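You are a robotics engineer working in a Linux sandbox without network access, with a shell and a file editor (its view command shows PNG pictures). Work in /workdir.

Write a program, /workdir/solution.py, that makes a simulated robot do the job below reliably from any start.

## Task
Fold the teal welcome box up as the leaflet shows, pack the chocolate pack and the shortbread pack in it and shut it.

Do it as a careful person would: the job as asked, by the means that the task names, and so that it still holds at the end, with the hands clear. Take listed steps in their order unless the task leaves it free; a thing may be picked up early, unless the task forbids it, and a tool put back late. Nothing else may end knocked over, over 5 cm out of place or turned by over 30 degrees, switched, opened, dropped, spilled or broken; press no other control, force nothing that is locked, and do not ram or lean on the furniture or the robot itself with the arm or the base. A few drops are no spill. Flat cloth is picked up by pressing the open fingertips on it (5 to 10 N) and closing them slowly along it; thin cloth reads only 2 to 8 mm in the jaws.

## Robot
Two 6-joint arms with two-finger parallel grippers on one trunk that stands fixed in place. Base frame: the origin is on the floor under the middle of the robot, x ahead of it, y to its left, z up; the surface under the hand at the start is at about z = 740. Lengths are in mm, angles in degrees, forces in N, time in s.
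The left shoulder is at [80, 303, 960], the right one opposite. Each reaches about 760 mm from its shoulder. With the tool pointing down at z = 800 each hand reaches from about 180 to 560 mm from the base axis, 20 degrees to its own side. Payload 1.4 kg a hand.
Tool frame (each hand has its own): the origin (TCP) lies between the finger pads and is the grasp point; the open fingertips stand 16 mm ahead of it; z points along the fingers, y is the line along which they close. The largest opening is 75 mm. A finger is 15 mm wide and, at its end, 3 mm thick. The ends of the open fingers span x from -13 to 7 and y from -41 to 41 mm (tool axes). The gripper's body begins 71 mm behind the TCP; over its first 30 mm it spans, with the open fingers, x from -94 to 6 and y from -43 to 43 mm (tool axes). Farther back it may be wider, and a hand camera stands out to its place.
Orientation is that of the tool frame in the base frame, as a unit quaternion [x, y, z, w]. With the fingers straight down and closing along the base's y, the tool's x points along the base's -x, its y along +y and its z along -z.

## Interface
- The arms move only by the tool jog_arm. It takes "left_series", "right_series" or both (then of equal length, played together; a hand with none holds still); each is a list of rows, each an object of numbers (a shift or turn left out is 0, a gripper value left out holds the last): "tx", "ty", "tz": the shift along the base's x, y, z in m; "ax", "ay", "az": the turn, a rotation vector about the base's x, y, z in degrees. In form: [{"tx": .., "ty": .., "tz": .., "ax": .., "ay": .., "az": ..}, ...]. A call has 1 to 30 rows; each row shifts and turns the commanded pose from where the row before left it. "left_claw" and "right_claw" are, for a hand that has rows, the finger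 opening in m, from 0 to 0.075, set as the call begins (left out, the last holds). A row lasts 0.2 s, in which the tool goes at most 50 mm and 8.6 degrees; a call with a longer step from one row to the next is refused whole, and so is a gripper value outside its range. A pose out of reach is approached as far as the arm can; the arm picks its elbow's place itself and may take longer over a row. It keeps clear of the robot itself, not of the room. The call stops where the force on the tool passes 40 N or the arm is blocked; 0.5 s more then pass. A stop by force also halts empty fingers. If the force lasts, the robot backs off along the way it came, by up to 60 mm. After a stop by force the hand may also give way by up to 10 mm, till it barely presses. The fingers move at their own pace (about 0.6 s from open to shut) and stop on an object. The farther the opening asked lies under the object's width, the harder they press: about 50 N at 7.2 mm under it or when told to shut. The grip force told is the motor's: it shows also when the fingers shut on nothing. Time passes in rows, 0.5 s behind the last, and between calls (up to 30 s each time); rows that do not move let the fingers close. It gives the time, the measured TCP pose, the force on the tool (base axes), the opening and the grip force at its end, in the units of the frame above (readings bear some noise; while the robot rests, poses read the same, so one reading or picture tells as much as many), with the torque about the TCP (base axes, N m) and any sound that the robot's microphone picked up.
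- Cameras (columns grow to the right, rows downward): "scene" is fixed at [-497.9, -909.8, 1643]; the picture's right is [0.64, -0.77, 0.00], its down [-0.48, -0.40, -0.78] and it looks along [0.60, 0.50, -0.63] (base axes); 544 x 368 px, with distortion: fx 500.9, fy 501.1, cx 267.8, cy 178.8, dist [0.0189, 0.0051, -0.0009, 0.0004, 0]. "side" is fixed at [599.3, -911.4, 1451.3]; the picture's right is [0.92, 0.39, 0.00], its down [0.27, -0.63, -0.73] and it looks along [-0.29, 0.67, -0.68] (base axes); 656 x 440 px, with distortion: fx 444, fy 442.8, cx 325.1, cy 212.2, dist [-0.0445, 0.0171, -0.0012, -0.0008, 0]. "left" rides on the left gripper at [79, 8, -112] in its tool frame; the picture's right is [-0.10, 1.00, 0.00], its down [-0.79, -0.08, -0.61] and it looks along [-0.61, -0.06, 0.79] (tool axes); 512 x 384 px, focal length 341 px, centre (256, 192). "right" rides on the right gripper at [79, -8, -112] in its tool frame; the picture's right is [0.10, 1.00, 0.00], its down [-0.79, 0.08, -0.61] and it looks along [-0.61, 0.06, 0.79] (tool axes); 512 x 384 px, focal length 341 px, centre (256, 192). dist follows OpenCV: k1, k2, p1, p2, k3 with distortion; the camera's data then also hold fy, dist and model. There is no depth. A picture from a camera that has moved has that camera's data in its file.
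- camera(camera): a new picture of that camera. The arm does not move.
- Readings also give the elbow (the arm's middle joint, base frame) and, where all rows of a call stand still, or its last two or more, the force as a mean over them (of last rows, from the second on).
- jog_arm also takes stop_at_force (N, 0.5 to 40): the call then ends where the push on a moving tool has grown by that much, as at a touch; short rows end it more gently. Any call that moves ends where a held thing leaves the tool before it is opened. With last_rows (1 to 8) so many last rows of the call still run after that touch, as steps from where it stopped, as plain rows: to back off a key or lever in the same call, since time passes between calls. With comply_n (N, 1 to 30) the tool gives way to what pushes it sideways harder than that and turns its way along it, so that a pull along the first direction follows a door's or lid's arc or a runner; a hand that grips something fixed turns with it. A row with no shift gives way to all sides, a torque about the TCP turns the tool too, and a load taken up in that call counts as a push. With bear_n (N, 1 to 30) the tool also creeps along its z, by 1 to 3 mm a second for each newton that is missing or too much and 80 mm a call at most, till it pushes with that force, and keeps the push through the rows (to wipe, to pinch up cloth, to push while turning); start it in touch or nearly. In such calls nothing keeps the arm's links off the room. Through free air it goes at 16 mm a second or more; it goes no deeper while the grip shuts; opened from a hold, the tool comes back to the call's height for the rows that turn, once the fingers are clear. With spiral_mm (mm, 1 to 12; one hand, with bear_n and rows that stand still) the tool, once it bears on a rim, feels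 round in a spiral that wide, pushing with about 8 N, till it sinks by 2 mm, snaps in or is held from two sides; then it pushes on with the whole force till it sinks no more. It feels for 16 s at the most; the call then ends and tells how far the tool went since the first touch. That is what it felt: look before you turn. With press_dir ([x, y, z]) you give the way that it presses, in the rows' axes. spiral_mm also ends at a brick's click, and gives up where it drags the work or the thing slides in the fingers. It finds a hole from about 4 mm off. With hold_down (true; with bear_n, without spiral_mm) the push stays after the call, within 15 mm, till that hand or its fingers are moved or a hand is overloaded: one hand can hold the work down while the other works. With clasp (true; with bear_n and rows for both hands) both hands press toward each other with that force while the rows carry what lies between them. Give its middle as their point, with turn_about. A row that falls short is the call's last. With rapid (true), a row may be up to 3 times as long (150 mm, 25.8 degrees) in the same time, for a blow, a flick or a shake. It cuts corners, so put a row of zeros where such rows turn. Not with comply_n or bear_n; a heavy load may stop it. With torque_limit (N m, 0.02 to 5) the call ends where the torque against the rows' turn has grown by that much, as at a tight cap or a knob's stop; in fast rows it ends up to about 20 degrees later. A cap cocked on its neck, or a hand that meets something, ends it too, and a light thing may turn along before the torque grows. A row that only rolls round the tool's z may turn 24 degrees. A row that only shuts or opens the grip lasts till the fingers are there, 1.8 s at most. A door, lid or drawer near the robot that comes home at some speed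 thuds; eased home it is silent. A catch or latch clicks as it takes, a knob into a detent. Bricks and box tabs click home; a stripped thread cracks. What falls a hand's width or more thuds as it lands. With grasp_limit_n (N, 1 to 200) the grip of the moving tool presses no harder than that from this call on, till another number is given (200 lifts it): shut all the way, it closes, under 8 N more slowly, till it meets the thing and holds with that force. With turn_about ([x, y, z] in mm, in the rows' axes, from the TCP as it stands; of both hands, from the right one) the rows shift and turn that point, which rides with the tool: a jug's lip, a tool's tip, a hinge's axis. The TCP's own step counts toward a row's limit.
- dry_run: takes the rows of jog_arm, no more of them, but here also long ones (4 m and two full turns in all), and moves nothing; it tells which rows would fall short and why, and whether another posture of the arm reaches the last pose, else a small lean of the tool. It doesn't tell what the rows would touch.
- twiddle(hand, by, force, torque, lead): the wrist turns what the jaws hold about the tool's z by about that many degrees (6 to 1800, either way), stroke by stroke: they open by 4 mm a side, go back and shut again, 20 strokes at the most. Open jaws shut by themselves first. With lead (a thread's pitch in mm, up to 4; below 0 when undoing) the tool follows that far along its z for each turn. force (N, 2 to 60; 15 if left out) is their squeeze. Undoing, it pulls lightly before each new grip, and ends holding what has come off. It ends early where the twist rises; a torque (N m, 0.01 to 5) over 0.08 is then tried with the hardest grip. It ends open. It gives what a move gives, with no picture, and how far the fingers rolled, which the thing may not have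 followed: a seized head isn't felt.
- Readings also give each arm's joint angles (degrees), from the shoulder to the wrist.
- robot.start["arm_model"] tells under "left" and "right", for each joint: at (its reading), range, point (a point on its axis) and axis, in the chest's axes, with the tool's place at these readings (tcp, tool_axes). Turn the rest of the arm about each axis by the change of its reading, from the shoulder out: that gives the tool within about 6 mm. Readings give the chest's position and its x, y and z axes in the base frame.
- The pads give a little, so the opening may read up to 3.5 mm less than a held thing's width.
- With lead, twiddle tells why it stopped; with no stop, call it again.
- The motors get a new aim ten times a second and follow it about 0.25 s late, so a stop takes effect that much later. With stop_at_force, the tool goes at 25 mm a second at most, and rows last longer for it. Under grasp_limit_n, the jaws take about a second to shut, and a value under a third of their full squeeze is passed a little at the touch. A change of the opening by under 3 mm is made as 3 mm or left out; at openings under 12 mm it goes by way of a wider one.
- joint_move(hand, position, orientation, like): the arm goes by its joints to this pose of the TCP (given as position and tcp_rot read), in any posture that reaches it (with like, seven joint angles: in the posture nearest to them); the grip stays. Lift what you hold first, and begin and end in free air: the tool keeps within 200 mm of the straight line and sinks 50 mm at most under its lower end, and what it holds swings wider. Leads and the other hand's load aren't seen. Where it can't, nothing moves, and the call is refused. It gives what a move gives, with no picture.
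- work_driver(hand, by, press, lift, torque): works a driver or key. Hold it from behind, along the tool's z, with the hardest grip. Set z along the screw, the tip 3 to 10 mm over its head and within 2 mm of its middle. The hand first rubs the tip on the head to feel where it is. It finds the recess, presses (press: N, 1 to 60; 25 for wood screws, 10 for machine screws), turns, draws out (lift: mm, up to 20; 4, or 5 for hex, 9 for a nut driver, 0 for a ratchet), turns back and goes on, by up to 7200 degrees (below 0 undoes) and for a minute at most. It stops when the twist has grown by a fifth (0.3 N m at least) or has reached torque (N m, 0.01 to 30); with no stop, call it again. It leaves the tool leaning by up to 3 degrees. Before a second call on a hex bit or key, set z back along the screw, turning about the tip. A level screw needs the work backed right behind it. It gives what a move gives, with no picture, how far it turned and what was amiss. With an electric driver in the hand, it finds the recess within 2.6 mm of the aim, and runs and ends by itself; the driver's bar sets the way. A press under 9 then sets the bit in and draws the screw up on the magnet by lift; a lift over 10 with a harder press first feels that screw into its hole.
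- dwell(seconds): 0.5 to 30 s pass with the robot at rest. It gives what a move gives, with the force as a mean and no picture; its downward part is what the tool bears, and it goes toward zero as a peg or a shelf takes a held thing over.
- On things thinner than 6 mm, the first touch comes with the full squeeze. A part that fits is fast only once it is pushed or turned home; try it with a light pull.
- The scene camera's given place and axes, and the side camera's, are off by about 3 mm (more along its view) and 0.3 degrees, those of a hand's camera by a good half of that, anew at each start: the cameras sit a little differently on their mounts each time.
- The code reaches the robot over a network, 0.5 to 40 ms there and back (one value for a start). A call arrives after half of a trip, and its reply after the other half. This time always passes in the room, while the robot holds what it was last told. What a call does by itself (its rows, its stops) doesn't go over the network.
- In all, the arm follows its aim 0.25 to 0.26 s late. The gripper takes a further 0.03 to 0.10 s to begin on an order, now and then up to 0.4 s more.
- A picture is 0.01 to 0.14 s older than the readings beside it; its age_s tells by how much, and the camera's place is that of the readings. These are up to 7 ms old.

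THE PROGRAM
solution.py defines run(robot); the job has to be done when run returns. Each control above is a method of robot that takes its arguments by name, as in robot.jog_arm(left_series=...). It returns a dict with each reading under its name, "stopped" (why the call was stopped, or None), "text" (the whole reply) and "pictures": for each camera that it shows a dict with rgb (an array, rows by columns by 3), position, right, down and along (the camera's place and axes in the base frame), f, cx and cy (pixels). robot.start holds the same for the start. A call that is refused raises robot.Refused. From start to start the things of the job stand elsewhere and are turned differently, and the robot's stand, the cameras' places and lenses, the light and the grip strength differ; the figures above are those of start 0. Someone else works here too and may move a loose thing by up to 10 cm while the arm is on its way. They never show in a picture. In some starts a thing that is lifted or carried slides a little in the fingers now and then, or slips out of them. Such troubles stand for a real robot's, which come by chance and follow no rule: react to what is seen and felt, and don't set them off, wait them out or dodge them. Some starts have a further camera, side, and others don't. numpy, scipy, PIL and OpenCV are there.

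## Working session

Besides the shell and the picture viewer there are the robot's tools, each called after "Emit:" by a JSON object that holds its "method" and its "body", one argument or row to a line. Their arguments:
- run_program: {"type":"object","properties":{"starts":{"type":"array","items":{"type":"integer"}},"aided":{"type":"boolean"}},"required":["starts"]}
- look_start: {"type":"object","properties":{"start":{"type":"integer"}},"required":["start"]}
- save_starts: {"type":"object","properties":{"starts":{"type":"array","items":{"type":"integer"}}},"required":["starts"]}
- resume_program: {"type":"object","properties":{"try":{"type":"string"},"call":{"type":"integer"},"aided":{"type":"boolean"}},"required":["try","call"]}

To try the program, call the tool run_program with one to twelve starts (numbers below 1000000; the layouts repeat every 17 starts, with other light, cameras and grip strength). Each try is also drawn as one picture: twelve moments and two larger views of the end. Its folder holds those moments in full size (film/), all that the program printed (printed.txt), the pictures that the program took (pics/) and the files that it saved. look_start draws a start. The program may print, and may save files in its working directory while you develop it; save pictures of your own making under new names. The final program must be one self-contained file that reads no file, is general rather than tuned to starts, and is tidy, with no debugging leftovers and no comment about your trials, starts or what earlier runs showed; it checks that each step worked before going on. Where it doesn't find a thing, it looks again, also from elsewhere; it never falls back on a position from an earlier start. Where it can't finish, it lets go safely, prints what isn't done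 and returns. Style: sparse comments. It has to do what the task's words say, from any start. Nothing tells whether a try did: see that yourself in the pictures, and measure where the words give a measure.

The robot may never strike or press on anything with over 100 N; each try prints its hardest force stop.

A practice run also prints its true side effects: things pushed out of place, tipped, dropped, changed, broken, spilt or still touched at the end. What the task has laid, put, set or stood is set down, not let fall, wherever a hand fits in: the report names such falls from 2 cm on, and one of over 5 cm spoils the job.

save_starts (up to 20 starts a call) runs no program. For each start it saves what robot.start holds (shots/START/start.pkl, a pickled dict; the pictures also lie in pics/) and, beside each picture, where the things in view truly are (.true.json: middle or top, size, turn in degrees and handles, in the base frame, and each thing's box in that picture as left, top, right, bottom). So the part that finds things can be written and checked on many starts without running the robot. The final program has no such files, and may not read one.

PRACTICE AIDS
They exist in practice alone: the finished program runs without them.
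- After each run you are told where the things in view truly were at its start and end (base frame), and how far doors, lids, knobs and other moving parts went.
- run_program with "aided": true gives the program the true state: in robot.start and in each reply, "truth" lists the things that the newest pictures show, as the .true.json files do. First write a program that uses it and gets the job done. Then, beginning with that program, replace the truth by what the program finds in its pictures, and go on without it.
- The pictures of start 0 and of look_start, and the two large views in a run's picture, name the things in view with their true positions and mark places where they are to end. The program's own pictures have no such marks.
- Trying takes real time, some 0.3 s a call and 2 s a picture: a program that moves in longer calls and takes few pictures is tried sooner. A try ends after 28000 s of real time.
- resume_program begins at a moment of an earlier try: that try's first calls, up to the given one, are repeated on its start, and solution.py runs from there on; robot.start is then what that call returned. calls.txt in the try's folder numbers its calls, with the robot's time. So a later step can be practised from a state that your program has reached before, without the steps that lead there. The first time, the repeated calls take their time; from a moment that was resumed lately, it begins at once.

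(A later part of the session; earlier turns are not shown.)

```bash
cd /workdir; ls runs | tail -5; ls runs/099* | head -30; for d in runs/099*/; do echo "== $d"; grep -E "FORCED|TROUBLE|LOOP|END|^cpu|Error|withdraw" $d/log.txt | cut -c1-200; done
```

```text
099_start5107
099_start5108
099_start5109
099_start5113
099_start5116
runs/099_start5100:
calls.txt
ck_1018.pkl
ck_1032.pkl
ck_1053.pkl
ck_1077.pkl
ck_1160.pkl
ck_1174.pkl
ck_1216.pkl
ck_1240.pkl
ck_1306.pkl
ck_1327.pkl
ck_1349.pkl
ck_1393.pkl
ck_1417.pkl
ck_143.pkl
ck_1474.pkl
ck_170.pkl
ck_206.pkl
ck_218.pkl
ck_253.pkl
ck_278.pkl
ck_304.pkl
ck_352.pkl
ck_382.pkl
ck_396.pkl
ck_420.pkl
ck_436.pkl
ck_452.pkl
ck_470.pkl
== runs/099_start5100/
FORCED
319 TROUBLE  stopped in row 2 (right hand): the force on the tool passed its limit at 40 N (the readings are from after the stop) T 411,-27 y179 
638 TROUBLE  stopped in row 2 (right hand): the force on the tool passed its limit at 40 N (the readings are from after the stop) T 353,21 y-161 side+=87 fear+=90 fear-=90 front=89 top=29 inner=117
1107 TROUBLE  the flap does not go in T 398,13 y-171 bear-=87 back=48 lid=34
cpu 348 calls 1477 time 3094.4
== runs/099_start5101/
FORCED
837 TROUBLE  stopped in row 2 (left hand): the force on the tool passed its limit at 40 N (the readings are from after the stop) T 432,-29 y-177 
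1321 TROUBLE  stopped in row 1 (right hand): the arm was blocked (hand on something outside) T 401,16 y174 z746 t3 lid=-0 wing-=124
1365 TROUBLE  stopped in row 1 (right hand): the arm was blocked (hand on something outside) T 399,17 y172 z746 t3 wing-=120
1414 TROUBLE  stopped in row 1 (right hand): the arm was blocked T 401,19 y171 z747 t4 wing-=112
1650 TROUBLE  the flap does not go in T 396,15 y-171 bear-=87 back=55 lid=37
cpu 328 calls 1824 time 3367.5
== runs/099_start5102/
FORCED
983 TROUBLE  the flap does not go in T 393,15 y-170 bear-=87 back=54 lid=38
cpu 274 calls 1186 time 2472.4
== runs/099_start5103/
65 TROUBLE  the shortbread pack is out of reach T 265,-176 y147 
356 TROUBLE  stopped in row 1 (right hand): the force on the tool passed its limit at 40 N (the readings are from after the stop) T 407,-37 y170 side+=34
558 TROUBLE  stopped (left hand): the held thing left the tool T 381,-35 y180 
cpu 325 calls 1286 time 2672.6
== runs/099_start5104/
cpu 215 calls 1160 time 2218.9
== runs/099_start5105/
905 TROUBLE  stopped in row 1 (right hand): the held thing left the tool T 406,25 y176 z747 t4 wing+=115
cpu 221 calls 1141 time 2239.8
== runs/099_start5106/
cpu 210 calls 1073 time 2134.9
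== runs/099_start5107/
cpu 202 calls 1047 time 2073.9
== runs/099_start5108/
FORCED
563 TROUBLE  stopped in row 3 (right hand): the force on the tool passed its limit at 40 N (the readings are from after the stop) T 429,-18 y-180 side+=2
591 TROUBLE  stopped in row 1 (right hand): the force on the tool passed its limit at 40 N (the readings are from after the stop) T 431,-18 y-180 side+=13
1466 TROUBLE  the flap does not go in T 396,12 y-170 bear-=86 lid=33
cpu 358 calls 1656 time 3274.5
== runs/099_start5109/
FORCED
185 TROUBLE  stopped in row 2 (right hand): the force on the tool passed its limit at 40 N (the readings are from after the stop) T 366,-37 y-178 
1083 TROUBLE  the flap does not go in T 396,9 y-170 bear-=87 back=55 lid=37
cpu 271 calls 1262 time 2551.6
== runs/099_start5113/
FORCED
981 TROUBLE  the flap does not go in T 396,13 y-171 bear-=87 back=48 lid=33
1007 TROUBLE  the box is not to be seen where it was T 395,12 y-172 
cpu 260 calls 1200 time 2431.3
== runs/099_start5116/
271 TROUBLE  stopped in row 1 (right hand): the force on the tool passed its limit at 40 N (the readings are from after the stop) T 433,-26 y-180 side+=8
cpu 201 calls 1009 time 2060.3
```

```bash
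cd /workdir/dev; cat clean.py; python3 clean.py; wc ../solution.py; python3 -m py_compile ../solution.py; python3 -m pyflakes ../solution.py 2>&1 | head -30
```

```text
import re
files = 'kin arm box see table plan job folds ears front lid shut packs main'.split()
head = '''"""Fold the teal welcome box, pack the chocolate and the shortbread in it and shut it.

A model of the blank, with an angle for each crease, is fitted to the cameras' pictures; the same fit calibrates both arms.
From that model the job picks the next fold, the hand and the grip for it, and afterwards looks whether the crease has kept it."""
from contextlib import suppress
from functools import lru_cache
from types import SimpleNamespace

import cv2
import numpy as np
from scipy.spatial import ConvexHull, cKDTree
from scipy.spatial.transform import Rotation as Rot
'''
parts = []
for f in files:
    lines = [l for l in open(f'/workdir/dev/{f}.py').read().split('\n')
             if not re.match(r'(from \S+ )?import ', l) and not re.match(r'\s*(self\.note\(|save\(self|self\.repeats\()', l)]
    parts.append('\n'.join(lines).strip('\n'))
text = head + '\n' + '\n\n\n'.join(parts) + '\n'
open('/workdir/solution.py', 'w').write(text)
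compile(text, 'solution.py', 'exec')
print(len(text.split('\n')), 'lines; longest', max(map(len, text.split('\n'))))
2691 lines; longest 160
  2690  17257 133624 ../solution.py
python3.13: No module named pyflakes
```

```bash
cd /workdir; sed -n 1,560p solution.py
```

```text
"""Fold the teal welcome box, pack the chocolate and the shortbread in it and shut it.

A model of the blank, with an angle for each crease, is fitted to the cameras' pictures; the same fit calibrates both arms.
From that model the job picks the next fold, the hand and the grip for it, and afterwards looks whether the crease has kept it."""
from contextlib import suppress
from functools import lru_cache
from types import SimpleNamespace

import cv2
import numpy as np
from scipy.spatial import ConvexHull, cKDTree
from scipy.spatial.transform import Rotation as Rot

TABLE = 740.0
SIGN = {'left': 1.0, 'right': -1.0}
Q_LO = np.radians([-148, -88, -88, -88, -88, -118])
Q_HI = np.radians([148, 118, 85, 88, 88, 118])
TOOL0 = np.array([[0, 0, 1], [0, 1, 0], [-1, 0, 0.0]])
DOWN = np.diag([-1.0, 1, -1])


def rx(a):
    c, s = np.cos(a), np.sin(a)
    return np.array([[1, 0, 0], [0, c, -s], [0, s, c]])


def ry(a):
    c, s = np.cos(a), np.sin(a)
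    return np.array([[c, 0, s], [0, 1, 0], [-s, 0, c]])


def rz(a):
    c, s = np.cos(a), np.sin(a)
    return np.array([[c, -s, 0], [s, c, 0], [0, 0, 1]])


def rot(v):
    return cv2.Rodrigues(np.asarray(v, float))[0]


def rotvec(R):
    return Rot.from_matrix(R).as_rotvec()


def unit(v):
    v = np.asarray(v, float)
    return v / np.linalg.norm(v)


def chain(hand, q):
    """Joint origins, joint axes and the tool pose for six joint angles."""
    p0 = np.array([60.0, 300 * SIGN[hand], 960])
    R0 = rz(q[0])
    p1 = p0 + 20 * R0[:, 0]
    R1 = R0 @ ry(q[1])
    p2 = p1 + 264 * R1[:, 2]
    R2 = R1 @ ry(q[2])
    p3 = p2 + R2 @ [245, 0, 60]
    R3 = R2 @ ry(q[3])
    p4 = p3 + 74 * R3[:, 0]
    R4 = R3 @ rz(q[4])
    R5 = R4 @ rx(q[5])
    axes = np.array([R0[:, 2], R0[:, 1], R0[:, 1], R0[:, 1], R3[:, 2], R4[:, 0]])
    return np.array([p0, p1, p2, p3, p4, p4]), axes, p4 + R5 @ [166.3, 0, -44], R5 @ TOOL0


def fk(hand, q):
    return chain(hand, q)[2:]


def ik(hand, p, R):
    """Joint angles for a tool pose, and the least distance to a joint limit in radians."""
    w = p - 44 * R[:, 0] - 166.3 * R[:, 2] - [60, 300 * SIGN[hand], 960]
    q0 = np.arctan2(w[1], w[0])
    B = rz(q0).T
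    w, M = B @ w, B @ R @ TOOL0.T
    q4 = np.arcsin(np.clip(M[1, 0], -1, 1))
    pitch = np.arctan2(-M[2, 0], M[0, 0])
    if pitch < -np.pi / 2:
        pitch += 2 * np.pi
    N = (ry(pitch) @ rz(q4)).T @ M
    q5 = np.arctan2(N[2, 1], N[1, 1])
    x, z = w[0] - 20 - 74 * np.cos(pitch), w[2] + 74 * np.sin(pitch)
    a, b, d = 264.0, np.hypot(245, 60), np.hypot(x, z)
    bend = np.arccos(np.clip((d * d - a * a - b * b) / (2 * a * b), -1, 1))
    q1 = np.arctan2(x, z) - np.arctan2(b * np.sin(bend), a + b * np.cos(bend))
    q2 = bend - np.arctan2(245, 60)
    q = np.array([q0, q1, q2, pitch - q1 - q2, q4, q5])
    margin = min((q - Q_LO).min(), (Q_HI - q).min(), (a + b - 4 - d) / 100)
    return q, margin


def read_pose(reply, hand):
    return (np.array(reply[hand + '_position'], float),
            Rot.from_quat(reply[hand + '_tcp_rot']).as_matrix())


# ---------------------------------------------------------------- arms

RAD = np.pi / 180
UP = np.array([0, 0, 1.0])
# Calibration: joint zeros, base shift, base tilt, sag, backlash, link lengths, camera shift and turn.
CAL_MEAN = np.r_[np.zeros(11), np.array([0.05, 0, 0.5, 0.5]) * RAD, np.full(6, -0.1 * RAD), np.zeros(10)]
CAL_SD = np.r_[np.array([2, 1.5, 1.5, 3.5, 3.5, 3.5]) * RAD, 10, 10, 10, 0.5 * RAD, 0.5 * RAD,
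               np.array([0.12, 0.12, 0.6, 0.6]) * RAD, np.full(6, 0.08 * RAD), 1.5, 1.5, 1.5, 1.5,
               1.2, 1.2, 1.2, np.full(3, 0.2 * RAD)]
STIFF = np.array([80, 80, 80, 10, 10, 10.0])
# How far each joint trails its command: by friction, by friction under load, at rest, and by sag under load.
TRAIL_MEAN = np.array([[0.45, 1.55, 0.9, 1.15, 1.2, 0.8], [0, 0.3, 0, 0, 0, 0], [0, -0.2, 0.3, -0.15, 0, 0], [0] * 6]).T * RAD
TRAIL_SD = np.array([[0.15, 0.3, 0.25, 0.3, 0.3, 0.25], [0.01, 0.2, 0.05, 0.1, 0.05, 0.05],
                     [0.05, 0.5, 0.6, 0.3, 0.1, 0.1], [0.01, 0.3, 0.2, 0.3, 0.15, 0.15]]).T * RAD
LOAD_MID, LOAD_SPAN = np.array([0, 7.5, 4.6, 0.3, 0, 0]), np.array([1, 4, 1, 0.6, 0.4, 0.4])


JITTER = np.array([0.08, 0.1, 0.2, 0.12, 0.1, 0.1]) * RAD
JOINT_SETS = [np.array([k >> j & 1 for j in range(6)], bool) for k in range(1, 64)]


def gravity(hand, q):
    return joint_loads(hand, tuple(q))


@lru_cache(8)
def joint_loads(hand, q):
    o, axes, _, R = chain(hand, q)
    centres = np.array([(o[1] + o[2]) / 2, (o[2] + o[3]) / 2, (o[3] + o[4]) / 2,
                        o[4] + 20 * R[:, 2], o[4] + 75 * R[:, 2]])
    weight = np.array([14.4, 9.6, 4.6, 3.9, 6.9]) / 1000
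    lever = [weight[max(j - 1, 0):] @ (centres[max(j - 1, 0):] - o[j]) for j in range(6)]
    return np.array([a[1] * m[0] - a[0] * m[1] for a, m in zip(axes, lever)])


def jacobian(hand, q, point=(0, 0, 0)):
    o, axes, p, R = chain(hand, q)
    return np.vstack([np.cross(axes, p + R @ point - o).T, axes.T])


def real_fk(hand, q, cal, way=0.0):
    """The true tool pose at the motor readings q, the joints having last moved in the sense of way."""
    load = gravity(hand, q)
    q = q + cal[:6] + cal[15:21] * way
    q[1:5] += cal[11:15] * load[1:5]
    R = rx(cal[9]) @ ry(cal[10]) @ rz(q[0])
    p = np.array([60, 300 * SIGN[hand], 960]) + cal[6:9] + 20 * R[:, 0]
    R = R @ ry(q[1])
    p = p + (264 + cal[21]) * R[:, 2]
    R = R @ ry(q[2])
    p = p + R @ [245 + cal[22], 0, 60]
    R = R @ ry(q[3])
    p = p + (74 + cal[23]) * R[:, 0]
    R = R @ rz(q[4]) @ rx(q[5])
    return p + R @ [166.3 + cal[24], 0, -44], R @ TOOL0


def finger_points(width, side):
    """Convex pieces of one finger, in the tool frame."""
    levels = [(16, -5, 3), (0, -20, 6.5), (-40, -57, 20), (-58, -94, 27), (-72, -94, 27)]
    rings = [[(x, side * (width / 2 + y), z) for x in (6.5, x0) for y in (0, thick)] for z, x0, thick in levels]
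    return [np.array(a + b, float) for a, b in zip(rings, rings[1:])]


def cuboid(lo, hi):
    return np.array([(x, y, z) for x in (lo[0], hi[0]) for y in (lo[1], hi[1]) for z in (lo[2], hi[2])], float)


def hand_pieces(width):
    half = max(45, width / 2 + 27)
    return finger_points(width, 1) + finger_points(width, -1) + [
        cuboid((-94, -half, -101), (7, half, -60)), cuboid((-80, -32, -200), (-13, 32, -101)),
        cuboid((-15, -14, -131), (75, 14, -117)), cuboid((72, -24, -142), (106, 24, -106))]


def arm_links(hand, q):
    """The ends of the links and of the wrist's motor, all about 42 mm in radius."""
    o, axes, _, _ = chain(hand, q)
    knee = o[2] + rz(q[0]) @ ry(q[1] + q[2]) @ [55, 0, 58]
    return np.array([(o[1], o[2]), (o[2], knee), (knee, o[3]), (o[3], o[4]), (o[4], o[4] + 76 * axes[4])])


def arm_spine(hand, q):
    return np.vstack([np.linspace(a, b, int(np.linalg.norm(b - a) / 36) + 2)[1:] for a, b in arm_links(hand, q)])


class Arm:
    def __init__(self, hand, start):
        self.hand = hand
        self.cal = CAL_MEAN.copy()
        self.trail, self.trail_var = TRAIL_MEAN.copy(), np.array([np.diag(sd ** 2) for sd in TRAIL_SD])
        self.cmd = read_pose(start, hand)
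        self.synced = True
        self.read(start)
        self.aim, self.push = self.q.copy(), np.zeros(6)
        p, R = self.cmd
        cam = start['pictures'][hand]
        self.mount = (R.T @ (cam['position'] - p), R.T @ camera_axes(cam))

    def read(self, reply):
        self.q = ik(self.hand, *read_pose(reply, self.hand))[0]
        self.width, self.grip = reply[self.hand + '_width'], reply[self.hand + '_grip_force']
        self.force = np.array(reply[self.hand + '_wrist_force'])
        self.behind = ik(self.hand, *self.cmd)[0] - self.q
        lag, sag = self.band(self.q)
        self.way = np.clip((self.behind - sag) / (0.3 * lag), -1, 1)

    def band(self, q):
        """Half the width and the middle of the band of commands that leave each joint standing at q."""
        load = (gravity(self.hand, q) - LOAD_MID) / LOAD_SPAN
        return self.trail[:, 0] + self.trail[:, 1] * load, self.trail[:, 2] + self.trail[:, 3] * load

    def learn(self, moved):
        """Refine the bands after a free move that ended with these joint steps."""
        load = (gravity(self.hand, self.q) - LOAD_MID) / LOAD_SPAN
        for j in np.flatnonzero(np.abs(moved) > 0.7 * RAD):
            h = np.array([self.push[j], self.push[j] * load[j], 1, load[j]])
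            gain = self.trail_var[j] @ h / (h @ self.trail_var[j] @ h + (0.25 * RAD) ** 2)
            self.trail[j] += gain * np.clip(self.behind[j] - h @ self.trail[j], -RAD, RAD)
            self.trail_var[j] += np.diag([1, 0, 4, 0]) * (0.02 * RAD) ** 2 - np.outer(gain, h @ self.trail_var[j])

    def pose(self):
        return real_fk(self.hand, self.q, self.cal, self.way)

    def camera(self, cal):
        p, R = real_fk(self.hand, self.q, cal, self.way)
        return p + R @ (self.mount[0] + cal[25:28]), R @ rot(cal[28:31]) @ self.mount[1]

    def solve(self, p, R):
        """Motor angles that bring the true tool to this pose, and their margin."""
        pn, Rn = np.array(p, float), R
        for _ in range(4):
            q = ik(self.hand, pn, Rn)[0]
            pt, Rt = real_fk(self.hand, q, self.cal)
            pn, Rn = pn + p - pt, R @ Rt.T @ Rn
        return ik(self.hand, pn, Rn)

    def strain(self, q, force, point=(0, 0, 16)):
        """How far the joints' commands must lead for a push, kept short of what counts as a blocked arm."""
        lead = jacobian(self.hand, q, point)[:3].T @ force / 1000 / STIFF
        far = np.linalg.norm(jacobian(self.hand, q)[:3] @ lead)
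        return lead / max(1, far / 108, (far - 2.6 * np.linalg.norm(force)) / 55)

    def command(self, q, force=None, point=(0, 0, 16)):
        """The command that leads the joints to q against their friction, with a push of the tool's point on top."""
        self.push = np.clip(self.push + (q - self.aim) / (0.08 * RAD), -1, 1)
        self.aim = q
        strain = np.zeros(6)
        if force is not None:
            strain = self.strain(q, force, point)
            if force[2] < -2:
                self.push[1] = 1
        lag, sag = self.band(q)
        return np.clip(q + strain + lag * self.push + sag, Q_LO + 0.02, Q_HI - 0.02)

    def row(self, q):
        p, R = fk(self.hand, q)
        step = np.r_[(p - self.cmd[0]) / 1000, np.degrees(rotvec(R @ self.cmd[1].T))]
        self.cmd = (p, R)
        return step


def claw_value(width):
    return float(np.clip(width, 0, 75)) / 1000


def camera_axes(cam):
    return Rot.from_matrix(np.c_[cam['right'], cam['down'], cam['along']]).as_matrix()


def between(a, b, t):
    return a[0] + (np.asarray(b[0], float) - a[0]) * t, rot(rotvec(b[1] @ a[1].T) * t) @ a[1]


def line(a, b, step=25.0, turn=5.0):
    """Poses from a (left out) to b, at most step mm and turn degrees apart."""
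    n = max(np.linalg.norm(np.subtract(b[0], a[0])) / step, np.linalg.norm(rotvec(b[1] @ a[1].T)) / RAD / turn, 1)
    n = int(np.ceil(n))
    return [between(a, b, (k + 1) / n) for k in range(n)]


def ramp(a, b, step):
    """Values from a (left out) to b, at most step apart."""
    return np.linspace(a, b, int(abs(b - a) / step) + 2)[1:]


class Trouble(Exception):
    pass


class Slip(Trouble):
    pass


class Rig:
    """Both arms, moved by true tool poses."""

    def __init__(self, robot):
        self.robot = robot
        self.arms = {h: Arm(h, robot.start) for h in SIGN}
        self.heard = ''

    def take(self, reply):
        for arm in self.arms.values():
            if arm.hand + '_position' in reply:
                arm.read(reply)
            if reply.get('stopped'):
                arm.synced = False
        self.heard += ' '.join(s for s in reply['text'].split('\n') if 'heard' in s)
        if reply.get('stopped'):
            raise (Slip if 'left the tool' in reply['stopped'] else Trouble)(reply['stopped'].split(';')[0])
        return reply

    def sync(self, arm):
        p, R = fk(arm.hand, arm.q)
        arm.cmd, arm.synced = (p, R), True
        arm.aim, arm.push = arm.q.copy(), np.zeros(6)
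        with suppress(self.robot.Refused):
            self.take(self.robot.joint_move(hand=arm.hand, position=p.tolist(), orientation=Rot.from_matrix(R).as_quat().tolist()))

    def play(self, commands, claws=None, rest=1, **options):
        """Send joint commands, a list for each hand; those of two hands are played together."""
        n = max(len(c) for c in commands.values())
        steps = {h: [] for h in commands}
        for k in range(n):
            new = {h: self.arms[h].row(c[min(k, len(c) - 1)]) for h, c in commands.items()}
            parts = int(np.ceil(max(max(np.linalg.norm(s[:3]) / 0.048, np.linalg.norm(s[3:]) / 8.4, 1e-9)
                                    for s in new.values())))
            for h, s in new.items():
                steps[h] += [s / parts] * parts
        for h in steps:
            steps[h] += [np.zeros(6)] * rest
        for k in range(0, len(next(iter(steps.values()))), 30):
            args = {h + '_series': [dict(zip(('tx', 'ty', 'tz', 'ax', 'ay', 'az'), map(float, s))) for s in rows[k:k + 30]]
                    for h, rows in steps.items()}
            args.update({h + '_claw': claw_value(w) for h, w in (claws or {}).items()})
            reply = self.take(self.robot.jog_arm(**args, **options))
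            if 'out of reach' in reply['text']:
                for h in commands:
                    self.arms[h].synced = False
                return False
        return True

    def follow(self, paths, claws=None, force=None, rest=1, point=(0, 0, 16), **options):
        """Lead the hands through true poses, one each row."""
        commands = {}
        for h, path in paths.items():
            arm = self.arms[h]
            if not arm.synced:
                self.sync(arm)
            commands[h] = [arm.command(arm.solve(*pose[:2])[0], pose[2] if len(pose) > 2 else (force or {}).get(h), point)
                           for pose in path]
        return self.play(commands, claws, rest, **options)

    def target(self, hand):
        arm = self.arms[hand]
        return real_fk(hand, arm.aim if arm.synced else arm.q, arm.cal)

    def go(self, hand, p, R, step=25.0, turn=5.0, claw=None, force=None, rest=1, **options):
        return self.follow({hand: line(self.target(hand), (p, R), step, turn)}, None if claw is None else {hand: claw},
                           {hand: force}, rest, **options)

    def grip(self, hand, width, rows=3, **options):
        return self.take(self.robot.jog_arm(**{hand + '_series': [{'tx': 0.0}] * rows, hand + '_claw': claw_value(width)}, **options))

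    def land(self, hand, p, R, point, rise=12.0, within=1.8, care=np.diag([1.0, 1, 0])):
        """Set a point of the hand down, and again with a correction while the readings put it beside its place."""
        shift = np.zeros(3)
        for k in range(5):
            self.go(hand, p + shift + rise * UP, R, 12, rest=0)
            self.go(hand, p + shift - 3 * UP, R, 5)
            at, axes = self.arms[hand].pose()
            error = care @ (p + R @ point - at - axes @ point)
            if np.linalg.norm(error) < within + 0.3 * k:
                break
            shift += 0.85 * error
        return error

    def settle(self, hand, p, R, within=1.0, tries=5, point=(0, 0, 16), lever=25):
        """Bring a point of a free hand to its place by the readings, with the joints that answer best."""
        arm = self.arms[hand]
        goal = p + R @ point
        for k in range(tries + 1):
            at, axes = arm.pose()
            error = np.r_[goal - at - axes @ point, lever * rotvec(R @ axes.T)]
            if np.linalg.norm(error) < within or k == tries:
                return np.linalg.norm(error)
            J = jacobian(hand, arm.q, point) * np.repeat([1, lever], 3)[:, None]
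            lag, sag = arm.band(arm.q)
            taut = (arm.behind - sag) / lag
            reach = np.linalg.norm(J[:3], axis=0)
            best = (np.inf, None)
            for use in JOINT_SETS:
                step = np.zeros(6)
                step[use] = np.linalg.solve(J[:, use].T @ J[:, use] + 100 * np.eye(use.sum()), J[:, use].T @ error)
                doubt = JITTER * reach * np.where(taut * np.sign(step) > 0.6, 1, 1.6) * use
                cost = ((J @ step - error) ** 2).sum() + (doubt ** 2).sum()
                best = min(best, (cost, step), key=lambda b: b[0])
            step, now = best[1], arm.q + arm.behind
            fresh = arm.q + step + sag + 0.9 * lag * np.sign(step)
            nudge = np.where(taut * np.sign(step) > 0.8, now + step, fresh)
            arm.aim, arm.push = arm.q + step, np.where(step != 0, np.sign(step), np.clip(taut, -1, 1))
            self.play({hand: [np.where(step != 0, nudge, now)]})


# ---------------------------------------------------------------- the box

HALF = 1.5
FLOOR = TABLE + HALF


def mirrored(points):
    return [(-x, y) for x, y in points][::-1]


def make_panels():
    """Name: parent, a point of the crease, the crease's axis, outline on the flat blank (x right, y to the lid)."""
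    def both(half):
        return half + mirrored(half)
    panels = {
        'base': (None, None, None, both([(91.5, -81.5), (91.5, 81.5)])),
        'front': ('base', (0, -81.5), (-1, 0), both([(93.5, -130.7), (93.5, -81.5)])),
        'top': ('front', (0, -130.7), (-1, 0), both([(88.5, -137.4), (88.5, -130.7)])),
        'inner': ('top', (0, -137.4), (-1, 0),
                  both([(34, -185.5), (35, -188.6), (66, -188.6), (67, -185.5), (86, -185.5), (88.5, -137.4)])),
        'back': ('base', (0, 81.5), (1, 0), both([(91, 81.5), (91, 130.6)])),
        'lid': ('back', (0, 130.6), (1, 0), both([(87.2, 130.6), (87.2, 283.7)])),
        'flap': ('lid', (0, 283.7), (1, 0), both([(82.3, 283.7), (71, 324.5)]))}
    halves = {
        'side': ('base', (91.5, 0), (0, -1), [(91.5, -78.3), (140.7, -78.3), (140.7, 78.3), (91.5, 78.3)]),
        'front ear': ('side', (0, -78.3), (-1, 0), [(95, -139), (129, -139), (138.7, -118.2), (138.7, -78.3), (95, -78.3)]),
        'back ear': ('side', (0, 78.3), (1, 0), [(95, 78.3), (138.7, 78.3), (138.7, 114), (129, 135), (95, 135)]),
        'wing': ('lid', (87.2, 0), (0, -1),
                 [(87.2, 137.3), (99.6, 141), (110.2, 152), (120.4, 168), (128, 182), (128, 262), (87.2, 277.3)])}
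    for sign, mark in ((1, '+'), (-1, '-')):
        for name, (parent, at, axis, outline) in halves.items():
            panels[name + mark] = (parent + mark if parent == 'side' else parent, (sign * at[0], at[1]),
                                   (axis[0], sign * axis[1]), outline if sign > 0 else mirrored(outline))
    return panels


PANELS = make_panels()
NAMES = list(PANELS)
CREASES = NAMES[1:]
OUTLINES = [np.array([(x, y, 0.0) for x, y in PANELS[n][3]]) for n in NAMES]
MOVED_BY = np.zeros((len(NAMES), len(CREASES)), bool)
for _k, _name in enumerate(CREASES):
    MOVED_BY[_k + 1] = MOVED_BY[NAMES.index(PANELS[_name][0])]
    MOVED_BY[_k + 1, _k] = True
CREASE_AT, CREASE_AXIS = (np.array([(*PANELS[name][k], 0.0) for name in CREASES]) for k in (1, 2))


def panel_frames(place, angles):
    """Rotation and shift of each panel from the flat blank to the room; place is x, y and yaw."""
    Rs, ts = [rz(place[2])], [np.array([place[0], place[1], FLOOR])]
    for name, angle in zip(CREASES, angles):
        parent, at, axis, _ = PANELS[name]
        k, at = NAMES.index(parent), np.array([*at, 0.0])
        turn = rot(np.array([*axis, 0.0]) * angle)
        Rs.append(Rs[k] @ turn)
        ts.append(ts[k] + Rs[k] @ (at - turn @ at))
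    return np.array(Rs), np.array(ts)


def panel_frame(state, name):
    """One panel's frame. A state is the place, the creases' angles, and how far the box is rolled over its back edge."""
    parent, at, axis, _ = PANELS[name]
    if parent is None:
        turn, edge = rx(-state[-1]), np.array([0, 82.0, 0])
        return rz(state[2]) @ turn, rz(state[2]) @ (edge - turn @ edge) + [state[0], state[1], FLOOR]
    (R, t), at = panel_frame(state, parent), np.array([*at, 0.0])
    turn = rot(np.array([*axis, 0.0]) * state[3 + CREASES.index(name)])
    return R @ turn, t + R @ (at - turn @ at)


def shaped(state, shape):
    """A state with other angles (degrees, by crease) or another place."""
    state = state.copy()
    for name, value in shape.items():
        if name == 'place':
            state[:3] = value
        else:
            state[3 + (CREASES + ['roll']).index(name)] = value * RAD
    return state


def edge_samples(step=5.0):
    """Points on the panels' edges: panel, point, outward normal, and the crease that the edge lies on or -1."""
    out = []
    for k, outline in enumerate(OUTLINES):
        for a, b in zip(outline, np.roll(outline, -1, 0)):
            length = np.linalg.norm(b - a)
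            along = (b - a) / length
            normal = np.array([along[1], -along[0], 0])
            crease = -1
            for c, name in enumerate(CREASES):
                parent, at, axis, _ = PANELS[name]
                on_line = all(abs((e[0] - at[0]) * axis[1] - (e[1] - at[1]) * axis[0]) < 0.01 for e in (a, b))
                if on_line and NAMES[k] in (name, parent):
                    crease = c
            if length > 11:
                out += [(k, a + along * t, normal, crease) for t in np.linspace(3, length - 3, int(length / step))]
    return [np.array(column) for column in zip(*out)]


EDGE_PANEL, EDGE_POINT, EDGE_NORMAL, EDGE_CREASE = edge_samples()
FINE = 4
BLANK = np.full((560 * FINE, 320 * FINE), -1, np.int16)
for _k, _outline in enumerate(OUTLINES):
    cv2.fillPoly(BLANK, [np.int32(np.round((_outline[:, :2] + [160, 210]) * FINE * 16))], _k, shift=4)


def cast(origin, rays, Rs, ts):
    """The panel that each ray from one point meets first (or -1), and whether it meets a teal face or a cut edge."""
    o = np.float32(np.einsum('ki,kij->kj', origin - ts, Rs))
    d = np.float32(Rs.transpose(0, 2, 1) @ rays.T)
    d[:, 2] = np.where(np.abs(d[:, 2]) < 1e-6, 1e-6, d[:, 2])
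    own = np.arange(len(NAMES))[:, None]
    best, face = np.full(d[:, 0].shape, np.inf, np.float32), None
    for level in (-1, 0, 1):
        s = (level * HALF * np.sign(d[:, 2]) - o[:, 2:]) / d[:, 2]
        cell = cv2.remap(BLANK, *(np.clip(o[:, j:j + 1] + (160, 210)[j] + s * d[:, j], -9, 600) * FINE for j in (0, 1)),
                         cv2.INTER_NEAREST, borderValue=-1)
        face = cell >= 0 if face is None else face
        best = np.where((cell == own) & (s > 0), np.minimum(best, s), best)
    first, each = best.argmin(0), np.arange(len(rays))
    met = np.isfinite(best[first, each])
    return np.where(met, first, -1), met & face[first, each]


# ---------------------------------------------------------------- pictures


class View:
    """A picture with its camera."""

    def __init__(self, picture, C=None, R=None):
        self.C = np.array(picture['position'], float) if C is None else C
        self.R = camera_axes(picture) if R is None else R
        self.focal = np.array([picture['f'], picture.get('fy', picture['f'])])
        self.centre = np.array([picture['cx'], picture['cy']])
        self.dist = np.array(picture.get('dist', np.zeros(5)), float)
        self.rgb = cv2.GaussianBlur(picture['rgb'].astype(np.float32), (0, 0), 0.7)
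        self.size = np.array(self.rgb.shape[1::-1])
        red, green = self.rgb[..., 0], self.rgb[..., 1]
        self.teal = (green - red) / (green + red + 6)
        self.hidden = np.zeros(red.shape, np.uint8)

    def project(self, points):
        d = (points - self.C) @ self.R
        depth = d[..., 2]
        xy = d[..., :2] / np.maximum(depth, 1.0)[..., None]
        if self.dist.any():
            k1, k2, p1, p2, _ = self.dist
            x, y = xy[..., 0], xy[..., 1]
            r = np.minimum(x * x + y * y, 1.5)
            k = 1 + k1 * r + k2 * r * r
            xy = np.stack([x * k + 2 * p1 * x * y + p2 * (r + 2 * x * x),
                           y * k + p1 * (r + 2 * y * y) + 2 * p2 * x * y], -1)
        return xy * self.focal + self.centre, depth

    def rays(self, uv):
        xy = (np.asarray(uv, float) - self.centre) / self.focal
```

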